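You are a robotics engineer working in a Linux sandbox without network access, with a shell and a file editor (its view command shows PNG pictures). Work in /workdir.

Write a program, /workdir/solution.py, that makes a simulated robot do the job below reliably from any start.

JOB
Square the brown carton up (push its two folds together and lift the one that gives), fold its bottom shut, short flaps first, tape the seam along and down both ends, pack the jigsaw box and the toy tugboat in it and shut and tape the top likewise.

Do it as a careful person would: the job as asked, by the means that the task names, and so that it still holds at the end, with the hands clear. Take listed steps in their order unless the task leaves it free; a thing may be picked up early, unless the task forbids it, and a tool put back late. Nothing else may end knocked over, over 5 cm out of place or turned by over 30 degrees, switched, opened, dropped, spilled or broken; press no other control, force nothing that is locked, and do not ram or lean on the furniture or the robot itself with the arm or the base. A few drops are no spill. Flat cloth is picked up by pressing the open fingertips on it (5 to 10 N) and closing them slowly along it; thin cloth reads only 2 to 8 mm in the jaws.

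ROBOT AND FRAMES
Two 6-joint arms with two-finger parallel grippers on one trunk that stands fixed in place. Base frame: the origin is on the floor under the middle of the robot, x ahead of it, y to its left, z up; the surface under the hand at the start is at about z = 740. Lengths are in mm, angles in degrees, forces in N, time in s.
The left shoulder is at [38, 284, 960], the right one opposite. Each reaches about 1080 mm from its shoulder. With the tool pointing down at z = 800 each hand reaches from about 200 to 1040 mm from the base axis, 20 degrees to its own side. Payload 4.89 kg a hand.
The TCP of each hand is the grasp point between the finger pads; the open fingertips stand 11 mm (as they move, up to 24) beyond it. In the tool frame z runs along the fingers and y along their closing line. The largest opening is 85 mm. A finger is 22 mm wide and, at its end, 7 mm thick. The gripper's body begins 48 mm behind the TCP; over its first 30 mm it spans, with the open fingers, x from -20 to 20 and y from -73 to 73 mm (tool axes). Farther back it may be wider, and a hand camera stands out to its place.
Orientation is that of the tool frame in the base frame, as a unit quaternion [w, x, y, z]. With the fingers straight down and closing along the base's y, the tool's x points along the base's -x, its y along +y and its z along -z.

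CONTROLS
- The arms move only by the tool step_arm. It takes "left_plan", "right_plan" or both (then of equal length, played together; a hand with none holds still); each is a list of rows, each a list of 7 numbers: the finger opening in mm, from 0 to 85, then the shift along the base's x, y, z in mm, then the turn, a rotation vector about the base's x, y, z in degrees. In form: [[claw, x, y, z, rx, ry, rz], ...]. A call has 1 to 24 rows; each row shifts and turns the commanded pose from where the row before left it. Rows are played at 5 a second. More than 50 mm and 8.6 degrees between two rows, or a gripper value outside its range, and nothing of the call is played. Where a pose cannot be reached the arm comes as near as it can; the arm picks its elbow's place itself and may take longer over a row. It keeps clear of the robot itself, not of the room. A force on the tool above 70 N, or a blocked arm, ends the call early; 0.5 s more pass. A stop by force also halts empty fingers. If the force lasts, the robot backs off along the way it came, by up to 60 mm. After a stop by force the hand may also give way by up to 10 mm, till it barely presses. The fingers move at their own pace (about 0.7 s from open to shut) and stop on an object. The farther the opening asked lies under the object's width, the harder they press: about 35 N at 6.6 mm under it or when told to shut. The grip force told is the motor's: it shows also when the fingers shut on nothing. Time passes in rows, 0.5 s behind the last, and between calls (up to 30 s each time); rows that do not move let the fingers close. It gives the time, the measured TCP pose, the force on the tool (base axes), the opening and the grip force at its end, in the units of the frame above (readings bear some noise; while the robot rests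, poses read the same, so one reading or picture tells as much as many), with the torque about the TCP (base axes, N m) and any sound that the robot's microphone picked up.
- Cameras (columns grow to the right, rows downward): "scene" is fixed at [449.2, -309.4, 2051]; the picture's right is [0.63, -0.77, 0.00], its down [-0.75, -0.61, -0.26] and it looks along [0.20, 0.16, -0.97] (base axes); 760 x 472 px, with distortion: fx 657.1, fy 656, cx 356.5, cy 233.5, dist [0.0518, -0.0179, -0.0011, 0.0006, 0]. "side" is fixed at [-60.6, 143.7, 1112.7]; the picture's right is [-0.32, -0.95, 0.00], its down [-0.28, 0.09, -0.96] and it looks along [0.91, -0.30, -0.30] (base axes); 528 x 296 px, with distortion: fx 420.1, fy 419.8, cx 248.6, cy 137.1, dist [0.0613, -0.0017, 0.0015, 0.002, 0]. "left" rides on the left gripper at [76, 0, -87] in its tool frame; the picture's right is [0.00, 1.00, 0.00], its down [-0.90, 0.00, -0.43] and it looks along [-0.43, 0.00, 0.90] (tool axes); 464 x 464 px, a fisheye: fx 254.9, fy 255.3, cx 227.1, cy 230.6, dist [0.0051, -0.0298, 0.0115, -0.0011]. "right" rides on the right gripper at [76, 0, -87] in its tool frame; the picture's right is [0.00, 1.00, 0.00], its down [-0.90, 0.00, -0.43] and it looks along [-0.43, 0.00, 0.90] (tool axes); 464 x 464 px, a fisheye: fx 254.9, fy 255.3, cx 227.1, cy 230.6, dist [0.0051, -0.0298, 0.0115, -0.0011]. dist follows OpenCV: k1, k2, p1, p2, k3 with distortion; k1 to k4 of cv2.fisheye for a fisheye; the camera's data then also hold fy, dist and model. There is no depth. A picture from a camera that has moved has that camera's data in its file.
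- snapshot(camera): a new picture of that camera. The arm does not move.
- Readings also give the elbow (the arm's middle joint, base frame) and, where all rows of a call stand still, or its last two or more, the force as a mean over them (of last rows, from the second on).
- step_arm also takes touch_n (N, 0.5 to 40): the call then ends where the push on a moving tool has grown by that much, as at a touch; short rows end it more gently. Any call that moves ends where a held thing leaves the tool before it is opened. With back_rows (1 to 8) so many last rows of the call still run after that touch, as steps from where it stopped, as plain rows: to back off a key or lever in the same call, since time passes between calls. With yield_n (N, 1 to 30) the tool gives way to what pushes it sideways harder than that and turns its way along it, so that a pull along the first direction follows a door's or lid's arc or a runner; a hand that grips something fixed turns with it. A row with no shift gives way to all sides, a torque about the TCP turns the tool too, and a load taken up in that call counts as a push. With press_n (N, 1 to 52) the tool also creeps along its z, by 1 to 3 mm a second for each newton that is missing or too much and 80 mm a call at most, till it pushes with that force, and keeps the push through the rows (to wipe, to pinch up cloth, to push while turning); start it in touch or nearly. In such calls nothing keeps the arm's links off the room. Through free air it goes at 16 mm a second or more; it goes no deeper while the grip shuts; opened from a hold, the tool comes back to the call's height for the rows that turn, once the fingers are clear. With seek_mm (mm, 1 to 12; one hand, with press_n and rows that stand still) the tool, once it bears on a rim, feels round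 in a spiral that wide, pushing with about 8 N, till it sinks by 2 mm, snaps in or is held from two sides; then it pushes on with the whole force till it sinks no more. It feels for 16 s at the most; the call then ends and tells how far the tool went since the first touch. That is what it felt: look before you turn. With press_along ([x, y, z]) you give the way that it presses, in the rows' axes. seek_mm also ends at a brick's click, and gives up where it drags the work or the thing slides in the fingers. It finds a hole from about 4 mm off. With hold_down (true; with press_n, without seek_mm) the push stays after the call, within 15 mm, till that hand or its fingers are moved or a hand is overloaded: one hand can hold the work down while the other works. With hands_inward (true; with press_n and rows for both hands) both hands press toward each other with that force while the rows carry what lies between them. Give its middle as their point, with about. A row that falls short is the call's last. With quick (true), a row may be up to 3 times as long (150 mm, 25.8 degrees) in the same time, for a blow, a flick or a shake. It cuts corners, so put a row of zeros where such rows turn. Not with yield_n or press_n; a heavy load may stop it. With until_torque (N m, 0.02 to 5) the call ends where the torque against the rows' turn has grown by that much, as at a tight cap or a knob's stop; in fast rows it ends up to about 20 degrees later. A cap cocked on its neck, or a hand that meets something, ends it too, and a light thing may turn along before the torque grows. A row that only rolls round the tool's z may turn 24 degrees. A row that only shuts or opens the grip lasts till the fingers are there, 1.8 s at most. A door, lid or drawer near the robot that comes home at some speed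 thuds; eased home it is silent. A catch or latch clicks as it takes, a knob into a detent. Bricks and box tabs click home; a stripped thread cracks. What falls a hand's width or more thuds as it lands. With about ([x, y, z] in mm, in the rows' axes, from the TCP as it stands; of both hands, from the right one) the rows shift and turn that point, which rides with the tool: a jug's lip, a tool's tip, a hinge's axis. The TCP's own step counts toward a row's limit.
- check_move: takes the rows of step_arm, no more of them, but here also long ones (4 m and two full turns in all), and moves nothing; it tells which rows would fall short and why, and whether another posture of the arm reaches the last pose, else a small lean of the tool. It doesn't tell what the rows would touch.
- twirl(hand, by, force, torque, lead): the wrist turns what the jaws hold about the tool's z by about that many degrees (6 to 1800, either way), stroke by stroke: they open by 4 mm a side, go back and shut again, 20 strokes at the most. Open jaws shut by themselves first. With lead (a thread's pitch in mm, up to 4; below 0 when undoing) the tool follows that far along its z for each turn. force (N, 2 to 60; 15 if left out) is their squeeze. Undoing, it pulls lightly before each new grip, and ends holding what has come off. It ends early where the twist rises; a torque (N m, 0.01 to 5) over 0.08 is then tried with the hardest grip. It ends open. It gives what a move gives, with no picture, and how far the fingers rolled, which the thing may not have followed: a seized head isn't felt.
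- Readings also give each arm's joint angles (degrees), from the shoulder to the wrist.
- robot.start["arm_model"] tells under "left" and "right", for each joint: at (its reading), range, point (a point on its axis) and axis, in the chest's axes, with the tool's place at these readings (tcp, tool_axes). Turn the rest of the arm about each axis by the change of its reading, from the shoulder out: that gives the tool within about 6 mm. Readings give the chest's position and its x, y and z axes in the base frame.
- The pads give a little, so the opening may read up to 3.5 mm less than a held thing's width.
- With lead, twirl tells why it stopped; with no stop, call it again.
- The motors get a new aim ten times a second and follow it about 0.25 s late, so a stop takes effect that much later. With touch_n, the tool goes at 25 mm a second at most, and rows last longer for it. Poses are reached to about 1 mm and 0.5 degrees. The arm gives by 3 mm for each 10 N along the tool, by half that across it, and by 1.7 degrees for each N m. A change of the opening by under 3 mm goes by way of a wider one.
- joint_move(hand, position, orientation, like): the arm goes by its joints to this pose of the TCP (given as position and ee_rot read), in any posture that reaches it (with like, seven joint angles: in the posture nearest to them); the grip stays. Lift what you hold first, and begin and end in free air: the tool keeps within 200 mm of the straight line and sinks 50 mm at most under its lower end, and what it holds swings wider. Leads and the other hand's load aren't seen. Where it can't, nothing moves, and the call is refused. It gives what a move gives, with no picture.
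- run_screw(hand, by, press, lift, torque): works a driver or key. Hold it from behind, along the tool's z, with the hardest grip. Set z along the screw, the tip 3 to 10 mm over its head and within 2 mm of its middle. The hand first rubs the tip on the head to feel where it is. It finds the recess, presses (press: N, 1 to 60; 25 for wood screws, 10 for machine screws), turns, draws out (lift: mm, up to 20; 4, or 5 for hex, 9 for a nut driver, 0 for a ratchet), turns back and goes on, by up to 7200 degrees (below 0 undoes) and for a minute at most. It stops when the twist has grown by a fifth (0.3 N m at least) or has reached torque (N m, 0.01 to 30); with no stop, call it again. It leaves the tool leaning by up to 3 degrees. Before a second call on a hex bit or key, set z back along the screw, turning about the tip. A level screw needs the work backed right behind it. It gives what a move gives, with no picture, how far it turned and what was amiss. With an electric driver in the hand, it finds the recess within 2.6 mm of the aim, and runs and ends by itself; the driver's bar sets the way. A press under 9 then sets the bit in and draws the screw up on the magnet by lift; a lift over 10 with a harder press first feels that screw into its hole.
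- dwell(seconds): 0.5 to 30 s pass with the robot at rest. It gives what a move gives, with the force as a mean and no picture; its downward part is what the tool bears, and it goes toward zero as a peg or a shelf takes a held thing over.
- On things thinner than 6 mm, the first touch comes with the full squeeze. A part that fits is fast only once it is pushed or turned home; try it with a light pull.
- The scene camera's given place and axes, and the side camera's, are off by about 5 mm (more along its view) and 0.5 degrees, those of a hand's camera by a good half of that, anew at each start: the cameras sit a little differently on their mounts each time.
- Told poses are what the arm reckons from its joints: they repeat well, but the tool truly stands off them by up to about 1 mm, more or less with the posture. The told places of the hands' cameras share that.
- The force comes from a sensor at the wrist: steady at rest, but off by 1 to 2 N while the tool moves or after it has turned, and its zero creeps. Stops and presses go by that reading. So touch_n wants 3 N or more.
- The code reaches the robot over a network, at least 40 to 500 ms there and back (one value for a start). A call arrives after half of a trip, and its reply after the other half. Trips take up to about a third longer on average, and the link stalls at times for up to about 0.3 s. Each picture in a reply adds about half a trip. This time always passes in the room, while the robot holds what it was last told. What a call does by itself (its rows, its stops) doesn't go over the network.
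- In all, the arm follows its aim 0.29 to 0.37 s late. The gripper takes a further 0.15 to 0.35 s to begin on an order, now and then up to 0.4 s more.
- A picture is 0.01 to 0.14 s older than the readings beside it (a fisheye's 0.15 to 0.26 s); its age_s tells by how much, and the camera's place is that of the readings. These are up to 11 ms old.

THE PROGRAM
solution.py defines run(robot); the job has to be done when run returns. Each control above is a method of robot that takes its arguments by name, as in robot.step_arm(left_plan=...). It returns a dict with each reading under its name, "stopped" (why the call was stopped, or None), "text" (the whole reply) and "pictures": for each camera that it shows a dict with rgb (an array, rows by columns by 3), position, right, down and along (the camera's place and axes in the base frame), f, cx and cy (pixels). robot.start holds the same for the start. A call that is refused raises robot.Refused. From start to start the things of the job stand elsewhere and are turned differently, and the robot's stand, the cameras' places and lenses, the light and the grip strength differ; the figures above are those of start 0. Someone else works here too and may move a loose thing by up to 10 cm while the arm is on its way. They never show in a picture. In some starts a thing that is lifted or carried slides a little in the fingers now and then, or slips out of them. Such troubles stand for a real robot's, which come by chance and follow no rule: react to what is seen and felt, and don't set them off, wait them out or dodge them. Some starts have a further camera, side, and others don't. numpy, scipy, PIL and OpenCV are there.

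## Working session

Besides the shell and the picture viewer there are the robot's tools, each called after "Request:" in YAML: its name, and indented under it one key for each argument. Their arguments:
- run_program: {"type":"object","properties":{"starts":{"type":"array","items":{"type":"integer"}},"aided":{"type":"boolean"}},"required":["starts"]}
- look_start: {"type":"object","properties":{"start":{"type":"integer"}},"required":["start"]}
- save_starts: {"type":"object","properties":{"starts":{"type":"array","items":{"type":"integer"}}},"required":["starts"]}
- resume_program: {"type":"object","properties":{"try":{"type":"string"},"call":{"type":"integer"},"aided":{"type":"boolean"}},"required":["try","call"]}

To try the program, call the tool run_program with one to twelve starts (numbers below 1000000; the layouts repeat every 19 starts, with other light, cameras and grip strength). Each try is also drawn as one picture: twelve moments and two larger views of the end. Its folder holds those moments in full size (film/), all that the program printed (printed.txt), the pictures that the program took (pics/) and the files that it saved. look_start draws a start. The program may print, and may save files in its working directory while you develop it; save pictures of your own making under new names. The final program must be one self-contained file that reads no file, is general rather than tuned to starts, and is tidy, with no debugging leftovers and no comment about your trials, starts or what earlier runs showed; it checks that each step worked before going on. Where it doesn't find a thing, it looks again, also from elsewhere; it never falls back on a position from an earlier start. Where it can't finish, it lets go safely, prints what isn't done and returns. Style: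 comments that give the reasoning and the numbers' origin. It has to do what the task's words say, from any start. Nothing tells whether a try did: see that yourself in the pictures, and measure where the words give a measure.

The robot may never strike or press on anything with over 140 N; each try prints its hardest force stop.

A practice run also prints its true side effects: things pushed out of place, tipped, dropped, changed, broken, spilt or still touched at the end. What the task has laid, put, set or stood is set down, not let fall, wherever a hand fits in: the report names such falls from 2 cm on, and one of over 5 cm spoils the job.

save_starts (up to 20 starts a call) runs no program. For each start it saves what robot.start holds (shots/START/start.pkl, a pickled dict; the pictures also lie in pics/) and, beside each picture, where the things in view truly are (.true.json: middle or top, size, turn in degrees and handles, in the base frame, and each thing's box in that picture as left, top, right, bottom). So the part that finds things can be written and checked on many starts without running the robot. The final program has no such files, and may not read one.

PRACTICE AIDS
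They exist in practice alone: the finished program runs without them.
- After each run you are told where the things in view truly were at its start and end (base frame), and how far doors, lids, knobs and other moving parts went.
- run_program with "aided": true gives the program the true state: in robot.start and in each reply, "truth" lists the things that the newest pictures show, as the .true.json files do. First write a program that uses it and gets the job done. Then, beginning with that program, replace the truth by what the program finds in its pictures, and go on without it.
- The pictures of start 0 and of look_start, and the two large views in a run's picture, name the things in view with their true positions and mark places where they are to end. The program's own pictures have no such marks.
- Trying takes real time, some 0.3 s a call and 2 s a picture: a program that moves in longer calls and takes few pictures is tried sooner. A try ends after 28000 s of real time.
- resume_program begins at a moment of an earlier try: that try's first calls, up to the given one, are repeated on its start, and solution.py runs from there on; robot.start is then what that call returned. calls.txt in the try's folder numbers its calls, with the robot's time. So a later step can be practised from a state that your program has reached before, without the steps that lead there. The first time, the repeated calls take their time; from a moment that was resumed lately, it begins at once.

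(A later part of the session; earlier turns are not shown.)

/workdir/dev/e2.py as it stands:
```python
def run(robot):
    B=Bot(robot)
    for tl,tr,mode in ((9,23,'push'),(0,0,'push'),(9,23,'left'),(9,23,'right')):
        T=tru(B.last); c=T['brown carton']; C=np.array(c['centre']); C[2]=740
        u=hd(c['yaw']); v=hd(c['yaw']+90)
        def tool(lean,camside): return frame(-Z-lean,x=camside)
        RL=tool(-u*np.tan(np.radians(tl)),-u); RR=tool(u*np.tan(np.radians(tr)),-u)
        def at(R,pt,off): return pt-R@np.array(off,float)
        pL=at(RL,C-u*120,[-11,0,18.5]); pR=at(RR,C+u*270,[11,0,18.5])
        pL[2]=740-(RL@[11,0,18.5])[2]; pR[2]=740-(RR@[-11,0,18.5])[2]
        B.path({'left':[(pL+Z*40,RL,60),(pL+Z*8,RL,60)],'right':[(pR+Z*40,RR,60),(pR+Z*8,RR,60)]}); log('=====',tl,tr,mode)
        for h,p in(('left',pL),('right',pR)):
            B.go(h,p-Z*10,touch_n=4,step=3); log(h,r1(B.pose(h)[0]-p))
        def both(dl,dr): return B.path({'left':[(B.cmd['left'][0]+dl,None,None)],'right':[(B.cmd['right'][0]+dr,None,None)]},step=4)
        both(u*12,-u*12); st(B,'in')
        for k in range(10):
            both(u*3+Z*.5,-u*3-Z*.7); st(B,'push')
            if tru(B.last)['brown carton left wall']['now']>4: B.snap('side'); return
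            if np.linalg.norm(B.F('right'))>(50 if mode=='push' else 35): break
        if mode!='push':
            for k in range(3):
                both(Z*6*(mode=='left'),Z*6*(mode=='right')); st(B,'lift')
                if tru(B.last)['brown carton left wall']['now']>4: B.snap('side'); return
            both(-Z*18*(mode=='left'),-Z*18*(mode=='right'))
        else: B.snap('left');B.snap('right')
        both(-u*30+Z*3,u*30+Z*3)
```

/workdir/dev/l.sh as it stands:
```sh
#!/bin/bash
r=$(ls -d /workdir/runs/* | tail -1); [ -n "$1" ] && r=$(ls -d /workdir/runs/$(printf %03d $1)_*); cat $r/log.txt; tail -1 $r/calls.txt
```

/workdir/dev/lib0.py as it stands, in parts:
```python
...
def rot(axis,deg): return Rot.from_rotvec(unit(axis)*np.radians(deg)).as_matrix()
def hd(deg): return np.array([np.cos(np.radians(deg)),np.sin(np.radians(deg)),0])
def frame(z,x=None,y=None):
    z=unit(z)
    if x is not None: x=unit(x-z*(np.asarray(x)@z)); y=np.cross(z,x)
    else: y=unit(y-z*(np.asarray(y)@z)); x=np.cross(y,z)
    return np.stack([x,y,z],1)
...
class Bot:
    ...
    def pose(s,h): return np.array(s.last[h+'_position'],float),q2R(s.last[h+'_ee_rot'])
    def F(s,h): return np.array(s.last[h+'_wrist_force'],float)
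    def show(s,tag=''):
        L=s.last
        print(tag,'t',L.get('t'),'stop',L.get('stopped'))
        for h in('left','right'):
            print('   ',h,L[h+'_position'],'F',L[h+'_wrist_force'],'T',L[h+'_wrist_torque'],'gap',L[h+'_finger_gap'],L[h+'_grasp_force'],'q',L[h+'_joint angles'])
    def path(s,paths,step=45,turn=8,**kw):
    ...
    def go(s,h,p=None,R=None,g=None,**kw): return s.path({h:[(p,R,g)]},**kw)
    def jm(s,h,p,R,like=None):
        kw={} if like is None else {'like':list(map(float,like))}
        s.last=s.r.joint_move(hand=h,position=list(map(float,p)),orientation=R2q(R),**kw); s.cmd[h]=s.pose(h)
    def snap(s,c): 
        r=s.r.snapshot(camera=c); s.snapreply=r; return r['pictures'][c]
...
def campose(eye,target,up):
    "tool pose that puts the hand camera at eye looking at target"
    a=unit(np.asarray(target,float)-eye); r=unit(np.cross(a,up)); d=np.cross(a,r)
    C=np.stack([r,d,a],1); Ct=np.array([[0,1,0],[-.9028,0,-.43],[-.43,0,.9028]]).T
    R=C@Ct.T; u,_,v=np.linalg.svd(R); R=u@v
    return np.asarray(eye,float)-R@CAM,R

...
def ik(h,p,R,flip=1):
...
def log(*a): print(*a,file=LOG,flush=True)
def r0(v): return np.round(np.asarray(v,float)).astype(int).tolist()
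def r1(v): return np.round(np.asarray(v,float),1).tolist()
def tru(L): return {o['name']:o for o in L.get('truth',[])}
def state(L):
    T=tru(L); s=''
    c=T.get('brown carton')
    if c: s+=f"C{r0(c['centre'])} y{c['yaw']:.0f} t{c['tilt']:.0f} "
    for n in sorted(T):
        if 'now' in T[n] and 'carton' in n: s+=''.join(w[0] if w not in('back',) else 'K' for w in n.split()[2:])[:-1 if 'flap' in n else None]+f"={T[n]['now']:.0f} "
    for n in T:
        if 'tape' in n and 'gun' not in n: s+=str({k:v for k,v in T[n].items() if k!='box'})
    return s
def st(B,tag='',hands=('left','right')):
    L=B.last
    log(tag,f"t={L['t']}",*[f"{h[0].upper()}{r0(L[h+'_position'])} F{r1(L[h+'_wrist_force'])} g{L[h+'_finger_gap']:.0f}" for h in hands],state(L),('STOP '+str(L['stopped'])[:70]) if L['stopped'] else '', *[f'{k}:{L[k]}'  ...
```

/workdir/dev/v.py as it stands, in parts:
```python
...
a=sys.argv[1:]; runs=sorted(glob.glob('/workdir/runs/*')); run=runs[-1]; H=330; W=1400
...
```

Request:
run_program:
  starts: [2]
  aided: true

```text
start 2: the program ran to its end; ended at 89 s after 72 calls; force stops 0; side effects: none; picture: runs/006_start2/film.png
truly, at the start (base frame, mm): brown carton middle [639.0, -128.0, 742.0], turned -29.0 degrees; jigsaw box middle [569.0, 128.0, 760.0], turned -85.0 degrees; brown carton inside top [615.0, -171.0, 818.0], turned -29.0 degrees; toy tugboat middle [438.0, 15.0, 763.0], turned 132.0 degrees; brown carton back bottom flap middle [724.0, -283.0, 751.0], turned to 0.0 degrees (shut 90.0, open 0.0); brown carton left top flap middle [651.0, -32.0, 748.0], turned to 0.0 degrees (shut 90.0, open 0.0); brown carton front bottom flap middle [593.0, -210.0, 742.0], turned to 0.0 degrees (shut 90.0, open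 0.0); brown carton back wall middle [770.0, -200.0, 751.0], turned to 178.0 degrees (shut 90.0, open 0.0); brown carton front top flap middle [684.0, -46.0, 742.0], turned to 0.0 degrees (shut 90.0, open 0.0); brown carton left bottom flap middle [564.0, -190.0, 748.0], turned to 0.0 degrees (shut 90.0, open 0.0); brown carton left wall middle [608.0, -111.0, 748.0], turned to 2.0 degrees (shut 90.0, open 0.0); red tape gun middle [961.0, -420.0, 769.0], turned 59.0 degrees; brown carton back top flap middle [815.0, -118.0, 751.0], turned to 0.0 degrees (shut 90.0, open 0.0)
truly, at the end (base frame, mm): brown carton middle [639.0, -128.0, 742.0], turned -29.0 degrees; jigsaw box middle [569.0, 128.0, 760.0], turned -85.0 degrees; brown carton inside top [615.0, -171.0, 818.0], turned -29.0 degrees; toy tugboat middle [438.0, 15.0, 763.0], turned 132.0 degrees; brown carton left wall middle [608.0, -111.0, 748.0], turned to 2.0 degrees (shut 90.0, open 0.0); brown carton back wall middle [770.0, -200.0, 751.0], turned to 178.0 degrees (shut 90.0, open 0.0); brown carton left bottom flap middle [564.0, -190.0, 748.0], turned to 0.0 degrees (shut 90.0, open 0.0); brown carton left top flap middle [651.0, -32.0, 748.0], turned to 0.0 degrees (shut 90.0, open 0.0); brown carton back bottom flap middle [724.0, -283.0, 751.0], turned to 0.0 degrees (shut 90.0, open 0.0); brown carton back top flap middle [815.0, -118.0, 751.0], turned to 0.0 degrees (shut 90.0, open 0.0); red tape gun middle [961.0, -420.0, 769.0], turned 59.0 degrees; brown carton front bottom flap middle [593.0, -210.0, 742.0], turned to 0.0 degrees (shut 90.0, open 0.0); brown carton front top flap middle [684.0, -46.0, 742.0], turned to 0.0 degrees (shut 90.0, open 0.0); leaflet middle [986.0, 53.0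, 873.0], turned -48.0 degrees; trophy column middle [1080.0, -628.0, 780.0], turned 90.0 degrees; marble slab middle [1185.0, -574.0, 753.0], turned -43.0 degrees
truly, parts that move: brown carton back bottom flap turns from 90 (shut) to 0 (open) degrees: 0 at the start, 0 to 0 on the way, 0 at the end; brown carton left top flap turns from 90 (shut) to 0 (open) degrees: 0 at the start, 0 to 0 on the way, 0 at the end; brown carton front bottom flap turns from 90 (shut) to 0 (open) degrees: 0 at the start, 0 to 0 on the way, 0 at the end; brown carton back wall turns from 90 (shut) to 0 (open) degrees: 178 at the start, 178 to 178 on the way, 178 at the end; brown carton front top flap turns from 90 (shut) to 0 (open) degrees: 0 at the start, 0 to 0 on the way, 0 at the end; brown carton left bottom flap turns from 90 (shut) to 0 (open) degrees: 0 at the start, 0 to 0 on the way, 0 at the end; brown carton left wall turns from 90 (shut) to 0 (open) degrees: 2 at the start, 2 to 2 on the way, 2 at the end; brown carton back top flap turns from 90 (shut) to 0 (open) degrees: 0 at the start, 0 to 0 on the way, 0 at the end
```

```bash
cd /workdir/dev; ./l.sh | sed 's/Kb=0 Kt=0 Kw=178//; s/fb=-*0 ft=0 lb=0 lt=0//; s/g6. //g; s/t=[0-9.]* //'; ./v.py side left right
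```

```text
===== 9 23 push
left [-0.0, 0.7, 22.5]
right [-4.0, -1.5, 24.0]
in L[532, -68, 782] F[0.2, -0.2, -0.6] R[877, -263, 785] F[0.2, -0.5, 0.0] C[639, -128, 742] y-29 t0   lw=2  
push L[535, -70, 783] F[0.2, 0.0, -0.5] R[874, -262, 785] F[0.6, -0.4, 0.2] C[639, -128, 742] y-29 t0   lw=2  
push L[537, -71, 783] F[0.0, 0.3, 0.0] R[871, -261, 784] F[0.7, -0.3, 0.3] C[639, -128, 742] y-29 t0   lw=2  
push L[540, -73, 784] F[-0.3, -0.8, 0.0] R[868, -259, 783] F[1.0, -0.8, -0.2] C[639, -128, 742] y-29 t0   lw=2  
push L[542, -74, 784] F[0.2, 0.1, 0.0] R[866, -257, 782] F[0.4, 0.2, 0.4] C[639, -128, 742] y-29 t0   lw=2  
push L[545, -76, 785] F[-0.1, -0.1, -0.4] R[863, -256, 781] F[0.5, -0.1, 0.7] C[639, -128, 742] y-29 t0   lw=2  
push L[548, -77, 785] F[0.0, -0.1, -0.3] R[861, -254, 781] F[0.2, 0.0, 0.7] C[639, -128, 742] y-29 t0   lw=2  
push L[550, -78, 786] F[0.0, -0.1, -0.3] R[858, -253, 780] F[0.5, -0.1, 0.1] C[639, -128, 742] y-29 t0   lw=2  
push L[553, -80, 787] F[0.2, -0.8, -0.6] R[855, -251, 780] F[0.6, -0.1, 0.8] C[639, -128, 742] y-29 t0   lw=2  
push L[555, -82, 786] F[-0.6, -0.1, 0.0] R[853, -250, 779] F[0.6, -0.1, 0.2] C[639, -128, 742] y-29 t0   lw=2  
push L[558, -83, 788] F[-0.5, -0.1, 0.7] R[850, -248, 778] F[0.5, 0.4, 0.3] C[639, -128, 742] y-29 t0   lw=2  
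===== 0 0 push
left [-0.8, -0.1, 22.1]
right [-2.8, -1.2, 24.3]
in L[534, -70, 781] F[-0.4, 0.0, -0.6] R[871, -259, 783] F[0.5, 0.3, 0.2] C[639, -128, 742] y-29 t0   lw=2  
push L[537, -72, 782] F[-0.6, 0.4, -0.4] R[869, -258, 782] F[0.5, -0.2, 0.2] C[639, -128, 742] y-29 t0   lw=2  
push L[540, -73, 781] F[-1.1, 0.8, -0.7] R[866, -257, 781] F[0.7, 0.0, 0.7] C[639, -128, 742] y-29 t0   lw=2  
push L[542, -75, 782] F[-0.7, 0.1, -0.2] R[864, -255, 781] F[0.5, -0.2, 0.0] C[639, -128, 742] y-29 t0   lw=2  
push L[545, -76, 783] F[-0.7, -0.1, -0.2] R[861, -254, 780] F[0.4, 0.1, 0.7] C[639, -128, 742] y-29 t0   lw=2  
push L[547, -77, 783] F[-0.6, -0.6, 0.1] R[858, -252, 779] F[0.5, 0.7, 0.7] C[639, -128, 742] y-29 t0   lw=2  
push L[550, -79, 784] F[-0.6, -0.3, -0.3] R[856, -251, 779] F[0.4, 0.3, 0.1] C[639, -128, 742] y-29 t0   lw=2  
push L[552, -80, 784] F[-0.2, -0.2, -0.5] R[853, -249, 778] F[0.5, -0.1, 0.3] C[639, -128, 742] y-29 t0   lw=2  
push L[555, -82, 785] F[0.1, 0.4, -0.6] R[850, -247, 777] F[0.4, 0.5, 0.4] C[639, -128, 742] y-29 t0   lw=2  
push L[558, -83, 785] F[-0.5, -0.1, -0.5] R[848, -246, 777] F[0.3, 0.1, 0.3] C[639, -128, 742] y-29 t0   lw=2  
push L[560, -85, 786] F[-1.2, -0.3, 0.0] R[845, -245, 776] F[0.5, 0.2, 0.7] C[639, -128, 742] y-29 t0   lw=2  
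===== 9 23 left
left [-0.9, -0.4, 54.7]
right [-4.5, -0.5, 52.7]
in L[532, -69, 815] F[-0.9, 0.0, 0.1] R[875, -262, 814] F[-0.3, -0.2, -0.5] C[639, -128, 742] y-29 t0   lw=2  
push L[534, -70, 815] F[-0.5, -0.6, 0.3] R[873, -260, 814] F[-0.3, 0.0, -0.3] C[639, -128, 742] y-29 t0   lw=2  
push L[537, -72, 815] F[-0.5, -0.2, -0.3] R[871, -259, 813] F[-0.2, -0.2, -0.3] C[639, -128, 742] y-29 t0   lw=2  
push L[540, -74, 816] F[-0.2, -0.5, -0.3] R[868, -257, 812] F[-0.2, -0.3, 0.4] C[639, -128, 742] y-29 t0   lw=2  
push L[542, -76, 816] F[-0.5, -0.5, -0.1] R[865, -256, 812] F[-0.3, -0.6, 0.4] C[639, -128, 742] y-29 t0   lw=2  
push L[545, -77, 817] F[-0.9, 0.0, 0.1] R[863, -254, 811] F[-0.5, -0.5, -0.2] C[639, -128, 742] y-29 t0   lw=2  
push L[547, -78, 817] F[-0.5, -0.3, 0.4] R[860, -253, 810] F[-0.4, -0.4, -0.5] C[639, -128, 742] y-29 t0   lw=2  
push L[550, -79, 818] F[-0.3, 0.6, -0.8] R[858, -251, 809] F[-0.3, -0.4, -0.1] C[639, -128, 742] y-29 t0   lw=2  
push L[552, -81, 818] F[-0.9, 0.0, -0.1] R[855, -250, 809] F[-0.3, -0.4, -0.2] C[639, -128, 742] y-29 t0   lw=2  
push L[555, -83, 819] F[-0.3, -0.5, -0.4] R[852, -249, 808] F[-0.1, -0.2, -0.5] C[639, -128, 742] y-29 t0   lw=2  
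push L[558, -85, 819] F[-0.3, -0.3, -0.2] R[850, -247, 807] F[-0.3, -0.1, 0.4] C[639, -128, 742] y-29 t0   lw=2  
lift L[557, -84, 826] F[-0.1, -0.1, -0.2] R[850, -247, 807] F[-0.2, -0.3, 0.1] C[639, -128, 742] y-29 t0   lw=2  
lift L[557, -84, 831] F[-0.2, -0.6, 0.4] R[850, -247, 807] F[-0.3, -0.6, 0.0] C[639, -128, 742] y-29 t0   lw=2  
lift L[558, -85, 837] F[-0.5, 0.2, 0.4] R[850, -247, 807] F[-0.5, -0.3, 0.0] C[639, -128, 742] y-29 t0   lw=2  
===== 9 23 right
left [-1.2, -1.0, 55.1]
right [-4.1, 0.3, 52.7]
in L[532, -70, 815] F[0.1, 0.4, -1.0] R[876, -261, 814] F[-0.5, 0.0, 0.2] C[639, -128, 742] y-29 t0   lw=2  
push L[534, -71, 815] F[0.0, 0.7, -0.7] R[873, -260, 813] F[-0.2, 0.3, 0.1] C[639, -128, 742] y-29 t0   lw=2  
push L[537, -72, 816] F[-0.6, -0.2, -1.0] R[871, -258, 813] F[-0.2, 0.0, 0.4] C[639, -128, 742] y-29 t0   lw=2  
push L[539, -74, 816] F[-0.6, 0.0, -1.4] R[868, -257, 812] F[0.0, 0.0, -0.1] C[639, -128, 742] y-29 t0   lw=2  
push L[541, -76, 817] F[-0.5, 0.1, -1.0] R[865, -255, 811] F[0.0, 0.0, 0.2] C[639, -128, 742] y-29 t0   lw=2  
push L[544, -77, 817] F[-0.9, 0.1, -0.8] R[863, -254, 811] F[-0.3, -0.4, 0.1] C[639, -128, 742] y-29 t0   lw=2  
push L[546, -79, 818] F[-0.2, 0.3, -1.2] R[860, -252, 810] F[-0.2, -0.1, 0.4] C[639, -128, 742] y-29 t0   lw=2  
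push L[549, -81, 818] F[-0.3, -0.1, -0.7] R[858, -251, 809] F[0.2, 0.1, 0.0] C[639, -128, 742] y-29 t0   lw=2  
push L[552, -82, 819] F[0.1, -0.1, -1.4] R[855, -249, 809] F[-0.1, -0.3, 0.1] C[639, -128, 742] y-29 t0   lw=2  
push L[554, -83, 819] F[0.0, 0.1, -1.0] R[852, -248, 808] F[-0.2, -0.1, 0.5] C[639, -128, 742] y-29 t0   lw=2  
push L[557, -85, 820] F[0.2, -0.3, -0.6] R[850, -247, 807] F[0.3, -0.3, -0.1] C[639, -128, 742] y-29 t0   lw=2  
lift L[557, -85, 820] F[-0.3, -0.2, -0.4] R[850, -246, 813] F[-0.4, 0.0, 0.2] C[639, -128, 742] y-29 t0   lw=2  
lift L[557, -85, 820] F[0.1, 0.1, -0.8] R[850, -247, 819] F[-0.2, 0.1, 0.0] C[639, -128, 742] y-29 t0   lw=2  
lift L[557, -85, 820] F[0.3, 0.2, -1.0] R[850, -247, 826] F[-0.7, 0.0, 0.6] C[639, -128, 742] y-29 t0   lw=2  
72 88.7 s step_arm
/workdir/runs/006_start2
```

```bash
cd /workdir/dev; head -8 ../runs/006*/calls.txt; cat > e3.py <<'EOF'
def run(robot):
    B=Bot(robot)
    def rep(tag):
        L=B.last; log(tag,L['t'],[ (r1(B.cmd[h][0]),r1(B.pose(h)[0])) for h in('left','right')], L['stopped'], [l for l in L['text'].split('\n') if not l.startswith(('left_','right_','chest','t:','truth'))][:4], [k for k in L if not k.startswith(('left_','right_','chest'))])
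    T=tru(B.last); c=T['brown carton']; C=np.array(c['centre']); C[2]=740
    u=hd(c['yaw']); RL=frame(-Z+u*.15,x=-u); RR=frame(-Z-u*.4,x=-u)
    pL=C-u*135+Z*20; pR=C+u*290+Z*20
    B.path({'left':[(pL+Z*40,RL,60),(pL+Z*8,RL,60)],'right':[(pR+Z*40,RR,60),(pR+Z*8,RR,60)]}); rep('down')
    B.last=robot.dwell(seconds=1); rep('dwell')
    B.go('left',pL-Z*10,touch_n=4,step=3); rep('touch')
    B.go('left',B.cmd['left'][0]+Z*40); rep('up')
    B.go('left',B.cmd['left'][0]-Z*32); rep('dn')
EOF
cat lib0.py e3.py > ../solution.py; sed -n '/def path/,/return True/p' lib0.py
```

```text
1 2.4 s step_arm
2 4.4 s step_arm
3 6.4 s step_arm
4 7.8 s step_arm
5 8.8 s step_arm
6 9.8 s step_arm
7 10.8 s step_arm
8 11.8 s step_arm
    def path(s,paths,step=45,turn=8,**kw):
        "paths: hand -> list of (p,R,gap) waypoints, all the same length"
        cur={h:s.cmd[h] for h in paths}; rows={h:[] for h in paths}; ends={h:[] for h in paths}
        for k in range(len(next(iter(paths.values())))):
            n=1; d={}
            for h in paths:
                p,R,g=paths[h][k]; p0,R0=cur[h]
                p=p0 if p is None else np.asarray(p,float); R=R0 if R is None else R
                if g is not None: s.gap[h]=g
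                rv=Rot.from_matrix(R@R0.T).as_rotvec(degrees=True)
                d[h]=(p-p0,rv,p0,R0); cur[h]=(p,R)
                n=max(n,int(np.ceil(np.linalg.norm(p-p0)/step-1e-6)),int(np.ceil(np.linalg.norm(rv)/turn-1e-6)))
            for h in paths:
                dp,rv,p0,R0=d[h]
                for i in range(n):
                    rows[h].append([float(s.gap[h])]+list(map(float,dp/n))+list(map(float,rv/n)))
                    ends[h].append((p0+dp*(i+1)/n,Rot.from_rotvec(rv*(i+1)/n,degrees=True).as_matrix()@R0))
        N=len(next(iter(rows.values())))
        for i in range(0,N,24):
            s.last=s.r.step_arm(**{h+'_plan':rows[h][i:i+24] for h in rows},**kw)
            for h in rows: s.cmd[h]=ends[h][min(i+23,N-1)]
            if s.last['stopped']:
                pass
                for h in rows: s.cmd[h]=s.pose(h)
                return False
        return True
```

Request:
run_program:
  starts: [2]
  aided: true

```text
start 2: the program ran to its end; ended at 8 s after 5 calls; force stops 0; side effects: none; picture: runs/007_start2/film.png
truly, at the start (base frame, mm): brown carton middle [639.0, -128.0, 742.0], turned -29.0 degrees; jigsaw box middle [569.0, 128.0, 760.0], turned -85.0 degrees; brown carton inside top [615.0, -171.0, 818.0], turned -29.0 degrees; toy tugboat middle [438.0, 15.0, 763.0], turned 132.0 degrees; brown carton back bottom flap middle [724.0, -283.0, 751.0], turned to 0.0 degrees (shut 90.0, open 0.0); brown carton left top flap middle [651.0, -32.0, 748.0], turned to 0.0 degrees (shut 90.0, open 0.0); brown carton front bottom flap middle [593.0, -210.0, 742.0], turned to 0.0 degrees (shut 90.0, open 0.0); brown carton back wall middle [770.0, -200.0, 751.0], turned to 178.0 degrees (shut 90.0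, open 0.0); brown carton front top flap middle [684.0, -46.0, 742.0], turned to 0.0 degrees (shut 90.0, open 0.0); brown carton left bottom flap middle [564.0, -190.0, 748.0], turned to 0.0 degrees (shut 90.0, open 0.0); brown carton left wall middle [608.0, -111.0, 748.0], turned to 2.0 degrees (shut 90.0, open 0.0); red tape gun middle [961.0, -420.0, 769.0], turned 59.0 degrees; brown carton back top flap middle [815.0, -118.0, 751.0], turned to 0.0 degrees (shut 90.0, open 0.0)
truly, at the end (base frame, mm): brown carton middle [639.0, -128.0, 742.0], turned -29.0 degrees; jigsaw box middle [569.0, 128.0, 760.0], turned -85.0 degrees; brown carton inside top [615.0, -171.0, 818.0], turned -29.0 degrees; toy tugboat middle [438.0, 15.0, 763.0], turned 132.0 degrees; brown carton left wall middle [608.0, -111.0, 748.0], turned to 2.0 degrees (shut 90.0, open 0.0); brown carton left bottom flap middle [564.0, -190.0, 748.0], turned to 0.0 degrees (shut 90.0, open 0.0); brown carton left top flap middle [651.0, -32.0, 748.0], turned to 0.0 degrees (shut 90.0, open 0.0); brown carton back wall middle [770.0, -200.0, 751.0], turned to 178.0 degrees (shut 90.0, open 0.0); red tape gun middle [961.0, -420.0, 769.0], turned 59.0 degrees; brown carton front bottom flap middle [593.0, -210.0, 742.0], turned to 0.0 degrees (shut 90.0, open 0.0); brown carton front top flap middle [684.0, -46.0, 742.0], turned to 0.0 degrees (shut 90.0, open 0.0); brown carton back bottom flap middle [724.0, -283.0, 751.0], turned to 0.0 degrees (shut 90.0, open 0.0); brown carton back top flap middle [815.0, -118.0, 751.0], turned to 0.0 degrees (shut 90.0, open 0.0); leaflet middle [986.0, 53.0, 873.0], turned -48.0 degrees; trophy column middle [1080.0, -628.0, 780.0], turned 90.0 degrees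; marble slab middle [1185.0, -574.0, 753.0], turned -43.0 degrees
truly, parts that move: brown carton back bottom flap turns from 90 (shut) to 0 (open) degrees: 0 at the start, 0 to 0 on the way, 0 at the end; brown carton left top flap turns from 90 (shut) to 0 (open) degrees: 0 at the start, 0 to 0 on the way, 0 at the end; brown carton front bottom flap turns from 90 (shut) to 0 (open) degrees: 0 at the start, 0 to 0 on the way, 0 at the end; brown carton back wall turns from 90 (shut) to 0 (open) degrees: 178 at the start, 178 to 178 on the way, 178 at the end; brown carton front top flap turns from 90 (shut) to 0 (open) degrees: 0 at the start, 0 to 0 on the way, 0 at the end; brown carton left bottom flap turns from 90 (shut) to 0 (open) degrees: 0 at the start, 0 to 0 on the way, 0 at the end; brown carton left wall turns from 90 (shut) to 0 (open) degrees: 2 at the start, 2 to 2 on the way, 2 at the end; brown carton back top flap turns from 90 (shut) to 0 (open) degrees: 0 at the start, 0 to 0 on the way, 0 at the end
```

```bash
cd /workdir/dev; ./l.sh | cut -c1-700
```

```text
down 2.7 [([520.9, -62.6, 768.0], [521.1, -63.4, 768.2]), ([892.6, -268.6, 768.0], [891.9, -268.7, 768.8])] None ["left joints allow a turn about the tool's z of: [180.0, -170.0]", "right joints allow a turn about the tool's z of: [150.0, -200.0]"] ['stopped', 'text', 't', "left joints allow a turn about the tool's z of", "right joints allow a turn about the tool's z of", 'truth', 'pictures']
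dwell 4.3 [([520.9, -62.6, 768.0], [521.1, -63.3, 768.1]), ([892.6, -268.6, 768.0], [892.1, -268.9, 768.8])] None [] ['stopped', 'text', 't', 'truth', 'pictures']
touch 6.0 [([521.4, -63.0, 759.3], [521.4, -63.0, 759.3]), ([892.6, -268.6, 768.0], [892.0, -269.0, 768.8])] stopped in row 5 (left hand): the force on the tool changed by as much as was asked; the commanded pose now lies on the row's line, as far along as the tool got ["left joints allow a turn about the tool's z of: [180.0, -170.0]", "stopped in row 5 (left hand): the force on the tool changed by as much as was asked; the commanded pose now lies on the row's line, as far along as the tool got"] ['stopped', 'text', 't', "left joints allow a turn about the tool's z of", 'stopped in row 5 (left hand)', 'truth', 'pictures']
up 7.0 [([521.4, -63.0, 799.3], [520.6, -62.3, 798.5]), ([892.6, -268.6, 768.0], [892.0, -269.0, 768.9])] None ["left joints allow a turn about the tool's z of: [180.0, -170.0]"] ['stopped', 'text', 't', "left joints allow a turn about the tool's z of", 'truth', 'pictures']
dn 8.0 [([521.4, -63.0, 767.3], [521.1, -63.0, 767.3]), ([892.6, -268.6, 768.0], [892.1, -269.0, 768.7])] None ["left joints allow a turn about the tool's z of: [180.0, -170.0]"] ['stopped', 'text', 't', "left joints allow a turn about the tool's z of", 'truth', 'pictures']
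5 8.0 s step_arm
```

```bash
cd /workdir/dev; python3 - <<'EOF'
s=open('lib0.py').read()
s=s.replace("""            if s.last['stopped']:
                pass
""","""            odd=[l for l in s.last['text'].split('\\n') if not l.startswith(('left_','right_','chest','t:','truth','left joints allow','right joints allow')) and 'as much as was asked' not in l]
            if odd: log('   !!',' | '.join(odd)[:260])
            if s.last['stopped'] or 'short' in s.last['text']:
""")
# compact state
s=s[:s.index('def state(L)')]+'''def state(L):
    T=tru(L); s=''
    c=T.get('brown carton')
    if c: s+=f"C{r0(c['centre'])} y{c['yaw']:.0f} t{c['tilt']:.0f} "
    for n in sorted(T):
        if 'now' in T[n] and 'carton' in n and abs(T[n]['now'])>.6:
            w=n.split()[2:]
            if w[1]=='wall':
                if 'W=' not in s: s+=f"W={T[n]['now'] if w[0]!='back' else 180-T[n]['now']:.0f} "
            else: s+=('K' if w[0]=='back' else w[0][0].upper())+w[1][0]+f"={T[n]['now']:.0f} "
    for n in T:
        if 'tape' in n and 'gun' not in n: s+=str({k:v for k,v in T[n].items() if k!='box'})
    return s.replace(', ',',')
def st(B,tag='',hands=('left','right')):
    L=B.last
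    log(tag,*[f"{h[0].upper()}{r0(L[h+'_position'])} F{r0(L[h+'_wrist_force'])}".replace(', ',',') for h in hands],state(L),'STOP' if L['stopped'] else '')
'''
open('lib0.py','w').write(s)
s=open('e2.py').read()
s=s.replace("((9,23,'push'),(0,0,'push'),(9,23,'left'),(9,23,'right'))","((0,0,'shift'),(9,20,'push'),(0,0,'push'),(9,20,'left'),(9,20,'right'))")
s=s.replace("        def both(","        if mode=='shift': B.path({'left':[(B.cmd['left'][0]+Z*30,None,None),(B.cmd['left'][0]+Z*30-u*45,None,None)],'right':[(B.cmd['right'][0]+Z*1,None,None),(B.cmd['right'][0]-u*55+Z,None,None)]},step=10); continue\n        def both(")
s=s.replace("both(u*3+Z*.5,-u*3-Z*.7)","both(u*4+Z*.6,-u*4-Z*.8)").replace(">(50 if",">(48 if").replace("else 35","else 30")
s=s.replace("; log(h,r1(B.pose(h)[0]-p))","")
open('e2.py','w').write(s)
EOF
cat lib0.py e2.py > ../solution.py
```

```text
(no output)
```

Request:
run_program:
  starts: [2]
  aided: true

```text
start 2: the program ran to its end; ended at 54 s after 37 calls; force stops 0; side effects: toy carton is still touched; toy carton right is still touched; toy carton back is still touched; toy carton left is still touched; picture: runs/008_start2/film.png
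truly, at the start (base frame, mm): brown carton middle [639.0, -128.0, 742.0], turned -29.0 degrees; jigsaw box middle [569.0, 128.0, 760.0], turned -85.0 degrees; brown carton inside top [615.0, -171.0, 818.0], turned -29.0 degrees; toy tugboat middle [438.0, 15.0, 763.0], turned 132.0 degrees; brown carton back bottom flap middle [724.0, -283.0, 751.0], turned to 0.0 degrees (shut 90.0, open 0.0); brown carton left top flap middle [651.0, -32.0, 748.0], turned to 0.0 degrees (shut 90.0, open 0.0); brown carton front bottom flap middle [593.0, -210.0, 742.0], turned to 0.0 degrees (shut 90.0, open 0.0); brown carton back wall middle [770.0, -200.0, 751.0], turned to 178.0 degrees (shut 90.0, open 0.0); brown carton front top flap middle [684.0, -46.0, 742.0], turned to 0.0 degrees (shut 90.0, open 0.0); brown carton left bottom flap middle [564.0, -190.0, 748.0], turned to 0.0 degrees (shut 90.0, open 0.0); brown carton left wall middle [608.0, -111.0, 748.0], turned to 2.0 degrees (shut 90.0, open 0.0); red tape gun middle [961.0, -420.0, 769.0], turned 59.0 degrees; brown carton back top flap middle [815.0, -118.0, 751.0], turned to 0.0 degrees (shut 90.0, open 0.0)
truly, at the end (base frame, mm): brown carton middle [598.0, -106.0, 747.0], turned -29.0 degrees; jigsaw box middle [569.0, 128.0, 760.0], turned -85.0 degrees; brown carton inside top [577.0, -152.0, 823.0], turned -29.0 degrees; toy tugboat middle [438.0, 15.0, 763.0], turned 132.0 degrees; brown carton left wall middle [567.0, -90.0, 759.0], turned to 5.2 degrees (shut 90.0, open 0.0); brown carton left bottom flap middle [524.0, -168.0, 759.0], turned to 0.0 degrees (shut 90.0, open 0.0); brown carton back wall middle [729.0, -179.0, 758.0], turned to 174.8 degrees (shut 90.0, open 0.0); brown carton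 left top flap middle [611.0, -11.0, 759.0], turned to 0.0 degrees (shut 90.0, open 0.0); brown carton front bottom flap middle [553.0, -189.0, 746.0], turned to 0.1 degrees (shut 90.0, open 0.0); brown carton back bottom flap middle [684.0, -261.0, 757.0], turned to 0.0 degrees (shut 90.0, open 0.0); brown carton front top flap middle [643.0, -24.0, 747.0], turned to 0.1 degrees (shut 90.0, open 0.0); brown carton back top flap middle [775.0, -97.0, 758.0], turned to 0.0 degrees (shut 90.0, open 0.0); red tape gun middle [961.0, -420.0, 769.0], turned 59.0 degrees; leaflet middle [986.0, 53.0, 873.0], turned -48.0 degrees
truly, parts that move: brown carton back bottom flap turns from 90 (shut) to 0 (open) degrees: 0 at the start, 0 to 0 on the way, 0 at the end; brown carton left top flap turns from 90 (shut) to 0 (open) degrees: 0 at the start, 0 to 0 on the way, 0 at the end; brown carton front bottom flap turns from 90 (shut) to 0 (open) degrees: 0 at the start, 0 to 0.1 on the way, 0.1 at the end; brown carton back wall turns from 90 (shut) to 0 (open) degrees: 178 at the start, 174.8 to 178 on the way, 174.8 at the end; brown carton front top flap turns from 90 (shut) to 0 (open) degrees: 0 at the start, 0 to 0.1 on the way, 0.1 at the end; brown carton left bottom flap turns from 90 (shut) to 0 (open) degrees: 0 at the start, 0 to 0 on the way, 0 at the end; brown carton left wall turns from 90 (shut) to 0 (open) degrees: 2 at the start, 2 to 5.2 on the way, 5.2 at the end; brown carton back top flap turns from 90 (shut) to 0 (open) degrees: 0 at the start, 0 to 0 on the way, 0 at the end
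```

```bash
cd /workdir/dev; ./l.sh | cut -c1-200;  ./v.py side left right
```

```text
===== 0 0 shift
===== 9 20 push
in L[491,-46,759] F[-5,3,1] R[840,-241,762] F[5,-2,0] C[598,-106,742] y-29 t0 W=2  
push L[491,-47,760] F[-13,8,0] R[840,-241,763] F[14,-7,0] C[598,-107,742] y-29 t0 W=2  
push L[492,-47,760] F[-23,13,4] R[840,-241,764] F[22,-12,-1] C[598,-107,742] y-29 t0 W=2  
push L[492,-48,761] F[-32,18,7] R[840,-242,765] F[32,-18,0] C[599,-108,742] y-29 t0 W=2  
push L[492,-48,759] F[-41,23,5] R[839,-242,765] F[40,-23,0] C[599,-108,742] y-29 t0 W=3  
push L[492,-49,759] F[-50,29,5] R[839,-243,766] F[48,-27,1] C[599,-109,742] y-29 t0 W=4  
   !! stopped in row 8 (left hand): the held thing left the tool; the commanded pose is now the measured one
===== 0 0 push
in L[493,-47,758] F[-6,4,2] R[835,-238,760] F[5,-2,-1] C[598,-106,742] y-29 t0 W=2  
push L[493,-47,758] F[-15,8,2] R[834,-239,761] F[15,-8,-1] C[598,-106,742] y-29 t0 W=2  
push L[493,-48,758] F[-24,16,5] R[834,-240,762] F[24,-13,0] C[598,-106,742] y-29 t0 W=3  
push L[493,-48,758] F[-34,22,7] R[834,-240,762] F[34,-19,1] C[598,-107,742] y-29 t0 W=3  
push L[493,-48,758] F[-43,29,10] R[833,-240,763] F[44,-24,1] C[598,-107,742] y-29 t0 W=3  
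===== 9 20 left
in L[490,-47,760] F[-4,3,0] R[840,-240,762] F[5,-3,-1] C[598,-106,742] y-29 t0 W=2  
push L[490,-47,760] F[-14,9,4] R[840,-240,763] F[13,-8,-1] C[598,-106,742] y-29 t0 W=2  
push L[490,-48,760] F[-22,12,4] R[840,-240,764] F[21,-12,-1] C[598,-106,742] y-29 t0 W=3  
push L[491,-48,760] F[-30,19,4] R[839,-241,764] F[30,-17,0] C[598,-107,742] y-29 t0 W=3  
lift L[491,-48,763] F[-32,18,-1] R[839,-241,764] F[31,-18,0] C[598,-107,743] y-29 t1 W=4  
lift L[490,-48,769] F[-29,17,0] R[838,-241,764] F[30,-18,0] C[598,-106,746] y-29 t2 W=5  
37 54.4 s snapshot
/workdir/runs/008_start2
```

```bash
cd /workdir/dev
cat > e3.py <<'EOF'
def run(robot):
    B=Bot(robot); B.gap={'left':60,'right':60}
    T=tru(B.last); c=T['brown carton']; u=hd(c['yaw']); v=hd(c['yaw']+90)
    def both(dl,dr): return B.path({'left':[(B.cmd['left'][0]+dl,None,None)],'right':[(B.cmd['right'][0]+dr,None,None)]},step=4)
    st(B,'0')
    for k in range(16):
        f=B.F('right')@u
        W=180-tru(B.last)['brown carton back wall']['now']
        d=max(0,(30-f)*.25) if W<25 else 5
        both(Z*(5 if W<12 else 12)+u*d,-u*d*(W<25)); st(B,'lift')
    B.snap('side');B.snap('scene')
EOF
cat lib0.py e3.py > ../solution.py
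```

```text
(no output)
```

Request:
resume_program:
  try: "008_start2"
  call: 36
  aided: true

```text
start 2: the program ran to its end; ended at 78 s after 18 calls; force stops 0; side effects: toy carton is still touched; toy carton back is still touched; toy carton left is still touched; picture: runs/009_start2/film.png
truly, at the start (base frame, mm): brown carton middle [639.0, -128.0, 742.0], turned -29.0 degrees; jigsaw box middle [569.0, 128.0, 760.0], turned -85.0 degrees; brown carton inside top [615.0, -171.0, 818.0], turned -29.0 degrees; toy tugboat middle [438.0, 15.0, 763.0], turned 132.0 degrees; brown carton back bottom flap middle [724.0, -283.0, 751.0], turned to 0.0 degrees (shut 90.0, open 0.0); brown carton left top flap middle [651.0, -32.0, 748.0], turned to 0.0 degrees (shut 90.0, open 0.0); brown carton front bottom flap middle [593.0, -210.0, 742.0], turned to 0.0 degrees (shut 90.0, open 0.0); brown carton back wall middle [770.0, -200.0, 751.0], turned to 178.0 degrees (shut 90.0, open 0.0); brown carton front top flap middle [684.0, -46.0, 742.0], turned to 0.0 degrees (shut 90.0, open 0.0); brown carton left bottom flap middle [564.0, -190.0, 748.0], turned to 0.0 degrees (shut 90.0, open 0.0); brown carton left wall middle [608.0, -111.0, 748.0], turned to 2.0 degrees (shut 90.0, open 0.0); red tape gun middle [961.0, -420.0, 769.0], turned 59.0 degrees; brown carton back top flap middle [815.0, -118.0, 751.0], turned to 0.0 degrees (shut 90.0, open 0.0)
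truly, at the end (base frame, mm): brown carton middle [612.0, -114.0, 836.0], turned -29.0 degrees; jigsaw box middle [569.0, 128.0, 760.0], turned -85.0 degrees; brown carton inside top [636.0, -183.0, 890.0], turned -29.0 degrees; toy tugboat middle [438.0, 15.0, 763.0], turned 132.0 degrees; brown carton left wall middle [611.0, -113.0, 912.0], turned to 41.0 degrees (shut 90.0, open 0.0); brown carton right wall middle [747.0, -188.0, 753.0], turned to 41.0 degrees (shut 90.0, open 0.0); brown carton back wall middle [746.0, -187.0, 829.0], turned to 139.0 degrees (shut 90.0, open 0.0); brown carton left bottom flap middle [567.0, -192.0, 912.0], turned to 0.0 degrees (shut 90.0, open 0.0); brown carton left top flap middle [655.0, -34.0, 912.0], turned to 0.0 degrees (shut 90.0, open 0.0); brown carton right bottom flap middle [703.0, -267.0, 752.0], turned to 0.0 degrees (shut 90.0, open 0.0); brown carton right top flap middle [791.0, -109.0, 753.0], turned to -0.0 degrees (shut 90.0, open 0.0); brown carton back bottom flap middle [700.0, -269.0, 828.0], turned to 0.0 degrees (shut 90.0, open 0.0); brown carton back top flap middle [791.0, -105.0, 829.0], turned to 0.0 degrees (shut 90.0, open 0.0); brown carton front bottom flap middle [567.0, -196.0, 836.0], turned to 0.0 degrees (shut 90.0, open 0.0); brown carton front top flap middle [658.0, -31.0, 836.0], turned to 0.1 degrees (shut 90.0, open 0.0); red tape gun middle [961.0, -420.0, 769.0], turned 59.0 degrees
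truly, parts that move: brown carton back bottom flap turns from 90 (shut) to 0 (open) degrees: 0 at the start, 0 to 0 on the way, 0 at the end; brown carton left top flap turns from 90 (shut) to 0 (open) degrees: 0 at the start, 0 to 0 on the way, 0 at the end; brown carton front bottom flap turns from 90 (shut) to 0 (open) degrees: 0 at the start, 0 to 0.1 on the way, 0 at the end; brown carton back wall turns from 90 (shut) to 0 (open) degrees: 178 at the start, 138.1 to 178 on the way, 139 at the end; brown carton front top flap turns from 90 (shut) to 0 (open) degrees: 0 at the start, 0 to 0.1 on the way, 0.1 at the end; brown carton left bottom flap turns from 90 (shut) to 0 (open) degrees: 0 at the start, 0 to 0 on the way, 0 at the end; brown carton left wall turns from 90 (shut) to 0 (open) degrees: 2 at the start, 2 to 41.9 on the way, 41 at the end; brown carton back top flap turns from 90 (shut) to 0 (open) degrees: 0 at the start, 0 to 0 on the way, 0 at the end
```

```bash
cd /workdir/dev; ./l.sh | cut -c1-200;  ./v.py side scene
```

```text
0 L[490,-48,770] F[-29,17,0] R[838,-241,763] F[30,-18,0] C[598,-106,746] y-29 t2 W=5  
lift L[491,-48,775] F[-28,16,1] R[839,-241,764] F[30,-17,0] C[598,-107,749] y-29 t4 W=7  
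lift L[492,-48,780] F[-30,17,1] R[839,-241,764] F[30,-17,0] C[598,-107,752] y-29 t5 W=8  
lift L[492,-49,785] F[-28,17,2] R[838,-241,763] F[30,-17,0] C[598,-107,754] y-29 t7 W=9  
lift L[492,-49,792] F[-27,16,3] R[838,-241,763] F[28,-17,0] C[598,-107,758] y-29 t8 W=11  
lift L[493,-49,797] F[-27,16,4] R[838,-240,763] F[28,-17,0] C[598,-107,760] y-29 t10 W=12  
lift L[494,-50,809] F[-24,14,4] R[837,-240,762] F[25,-16,0] C[598,-107,767] y-29 t13 W=15  
lift L[494,-50,822] F[-20,12,5] R[836,-239,762] F[21,-13,0] C[598,-106,773] y-29 t16 W=18  
lift L[497,-51,835] F[-18,10,5] R[834,-238,762] F[21,-12,0] C[598,-106,779] y-29 t20 W=22  
lift L[499,-52,847] F[-15,10,6] R[832,-237,761] F[18,-11,-1] C[598,-106,785] y-29 t23 W=25  
lift L[504,-55,860] F[-14,9,6] R[832,-237,761] F[17,-11,0] C[600,-108,792] y-29 t27 W=29  
lift L[509,-58,872] F[-12,8,6] R[831,-236,761] F[16,-10,-1] C[603,-109,799] y-29 t31 W=33  
lift L[514,-60,884] F[-8,6,4] R[830,-235,762] F[12,-8,0] C[604,-109,804] y-29 t34 W=36  
lift L[520,-64,895] F[-6,3,3] R[829,-234,761] F[8,-6,2] C[606,-111,810] y-29 t38 W=40  
lift L[524,-66,907] F[-3,2,1] R[828,-234,762] F[5,-4,2] C[608,-111,818] y-29 t41 W=42  
lift L[529,-69,919] F[-3,2,0] R[828,-233,762] F[4,-3,3] C[610,-113,826] y-29 t43 W=42  
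lift L[534,-71,931] F[-2,1,0] R[828,-233,762] F[4,-4,3] C[612,-114,836] y-29 t45 W=41  
54 77.7 s snapshot
/workdir/runs/009_start2
```

```bash
cd /workdir/dev
cat > e4.py <<'EOF'
def run(robot):
    B=Bot(robot); g=tru(B.last)['red tape gun']; a=hd(g['yaw']); b=hd(g['yaw']+90); H=np.array(g['handles'][0])
    R=frame(-Z+a*np.tan(np.radians(35)),x=a); p=H+a*25+Z*0
    log(ik('right',p,R), ik('right',p,R,-1), ik('right',p,R@rot(Z,180)))
    R=R@rot(Z,180) if abs(ik('right',p,R)[6])>150 else R
    B.path({'right':[(p-R[:,2]*90,R,70)]}); B.snap('right')
    B.go('right',p,step=15); st(B,'at',['right']); B.go('right',g=0); B.snap('right'); B.show()
    log(B.last['right_finger_gap'],B.last['right_grasp_force'])
    B.go('right',p+Z*100,step=15); B.last=robot.dwell(seconds=1); log(B.last['right_wrist_force'],B.last['right_wrist_torque'],tru(B.last).get('red tape gun'))
    # bring it to the middle
    d=np.array([560,-330,930])-p; B.go('right',p+d,step=30); B.snap('right')
    N=H+a*205+d
    log('gun',tru(B.last).get('red tape gun'),'expected',np.array(g['centre'])+d)
    for eye in (N+Z*150,N+b*110+Z*90+a*40,N+a*150+Z*60,N+a*110+Z*60+b*100):
        q,Q=campose(eye,N-a*15,np.array([-1,0,0.]) if eye[2]-N[2]>140 else Z); 
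        log(ik('left',q,Q))
        try: B.jm('left',q,Q); B.snap('left')
        except robot.Refused as e: log(e)
EOF
cat lib0.py e4.py > ../solution.py; python3 -c "
from lib0 import *
a=hd(59);b=hd(149);H=np.array([927,-509,769.]);p=H+a*25;d=np.array([560,-330,930])-p;N=H+a*205+d;print(N)
for eye in (N+Z*150,N+b*110+Z*90+a*40,N+a*150+Z*60,N+a*110+Z*60+b*100):
    q,Q=campose(eye,N-a*15,np.array([-1,0,0.]) if eye[2]-N[2]>140 else Z); print(r0(q-N),ik('left',q,Q))
"
```

```text
[ 652.70685348 -175.70988587  930.        ]
[25, -10, 38] None
[-35, 31, -1] [ 26.52779744  52.31469122   0.          98.81233191 228.65807444
  59.56352271 173.60844662]
[29, 48, -7] None
[-17, 53, -8] [  16.72180017   68.22879211    0.           75.13171508  245.14266969
   24.8435618  -169.28168263]
```

```bash
cd /workdir/dev; python3 - <<'EOF'
s=open('e4.py').read()
s=s[:s.index("    for eye in")]+'''    RL=frame(-Z,x=hd(180)); B.go('left',N+[105,0,110],RL,85); B.go('left',N+[105,0,55]); B.snap('left')
    P0=p+d
    for M in (rot(a,-45),rot(a,45),rot(b,-25)):
        log(ik('right',N+M@(P0-N),M@R))
        B.go('right',N+M@(P0-N),M@R); B.snap('left'); B.go('right',P0,R)
'''
open('e4.py','w').write(s)
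EOF
cat lib0.py e4.py > ../solution.py
```

```text
(no output)
```

Request:
run_program:
  starts: [2]
  aided: true

```text
start 2: the program ran to its end; ended at 31 s after 21 calls; force stops 0; side effects: tape gun is still touched; picture: runs/010_start2/film.png
truly, at the start (base frame, mm): brown carton middle [639.0, -128.0, 742.0], turned -29.0 degrees; jigsaw box middle [569.0, 128.0, 760.0], turned -85.0 degrees; brown carton inside top [615.0, -171.0, 818.0], turned -29.0 degrees; toy tugboat middle [438.0, 15.0, 763.0], turned 132.0 degrees; brown carton back bottom flap middle [724.0, -283.0, 751.0], turned to 0.0 degrees (shut 90.0, open 0.0); brown carton left top flap middle [651.0, -32.0, 748.0], turned to 0.0 degrees (shut 90.0, open 0.0); brown carton front bottom flap middle [593.0, -210.0, 742.0], turned to 0.0 degrees (shut 90.0, open 0.0); brown carton back wall middle [770.0, -200.0, 751.0], turned to 178.0 degrees (shut 90.0, open 0.0); brown carton front top flap middle [684.0, -46.0, 742.0], turned to 0.0 degrees (shut 90.0, open 0.0); brown carton left bottom flap middle [564.0, -190.0, 748.0], turned to 0.0 degrees (shut 90.0, open 0.0); brown carton left wall middle [608.0, -111.0, 748.0], turned to 2.0 degrees (shut 90.0, open 0.0); red tape gun middle [961.0, -420.0, 769.0], turned 59.0 degrees; brown carton back top flap middle [815.0, -118.0, 751.0], turned to 0.0 degrees (shut 90.0, open 0.0)
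truly, at the end (base frame, mm): brown carton middle [639.0, -128.0, 742.0], turned -29.0 degrees; jigsaw box middle [569.0, 128.0, 760.0], turned -85.0 degrees; brown carton inside top [615.0, -171.0, 818.0], turned -29.0 degrees; toy tugboat middle [438.0, 15.0, 763.0], turned 132.0 degrees; red tape gun middle [580.0, -260.0, 925.0], turned 59.0 degrees; brown carton front bottom flap middle [593.0, -210.0, 742.0], turned to 0.0 degrees (shut 90.0, open 0.0); brown carton left bottom flap middle [564.0, -190.0, 748.0], turned to 0.0 degrees (shut 90.0, open 0.0); brown carton back bottom flap middle [724.0, -283.0, 751.0], turned to 0.0 degrees (shut 90.0, open 0.0); brown carton back wall middle [770.0, -200.0, 751.0], turned to 178.0 degrees (shut 90.0, open 0.0); brown carton left wall middle [608.0, -111.0, 748.0], turned to 2.0 degrees (shut 90.0, open 0.0); brown carton back top flap middle [815.0, -118.0, 751.0], turned to 0.0 degrees (shut 90.0, open 0.0); brown carton front top flap middle [684.0, -46.0, 742.0], turned to 0.0 degrees (shut 90.0, open 0.0); brown carton left top flap middle [651.0, -32.0, 748.0], turned to 0.0 degrees (shut 90.0, open 0.0); leaflet middle [986.0, 53.0, 873.0], turned -48.0 degrees
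truly, parts that move: brown carton back bottom flap turns from 90 (shut) to 0 (open) degrees: 0 at the start, 0 to 0 on the way, 0 at the end; brown carton left top flap turns from 90 (shut) to 0 (open) degrees: 0 at the start, 0 to 0 on the way, 0 at the end; brown carton front bottom flap turns from 90 (shut) to 0 (open) degrees: 0 at the start, 0 to 0 on the way, 0 at the end; brown carton back wall turns from 90 (shut) to 0 (open) degrees: 178 at the start, 178 to 178 on the way, 178 at the end; brown carton front top flap turns from 90 (shut) to 0 (open) degrees: 0 at the start, 0 to 0 on the way, 0 at the end; brown carton left bottom flap turns from 90 (shut) to 0 (open) degrees: 0 at the start, 0 to 0 on the way, 0 at the end; brown carton left wall turns from 90 (shut) to 0 (open) degrees: 2 at the start, 2 to 2 on the way, 2 at the end; brown carton back top flap turns from 90 (shut) to 0 (open) degrees: 0 at the start, 0 to 0 on the way, 0 at the end
 t 8.0 stop None
    left [541.2, 147.5, 980.3] F [-0.1, -0.1, 0.5] T [0.03, 0.0, 0.0] gap 85.1 0.1 q [15.5, 10.4, 0.0, 103.0, 113.4, 90.0, 15.5]
    right [940.0, -487.6, 769.3] F [0.8, -5.5, -1.5] T [0.68, -0.11, 0.15] gap 22.1 26.3 q [-22.3, 63.2, 0.0, 56.5, 125.6, 55.5, 100.5]
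```

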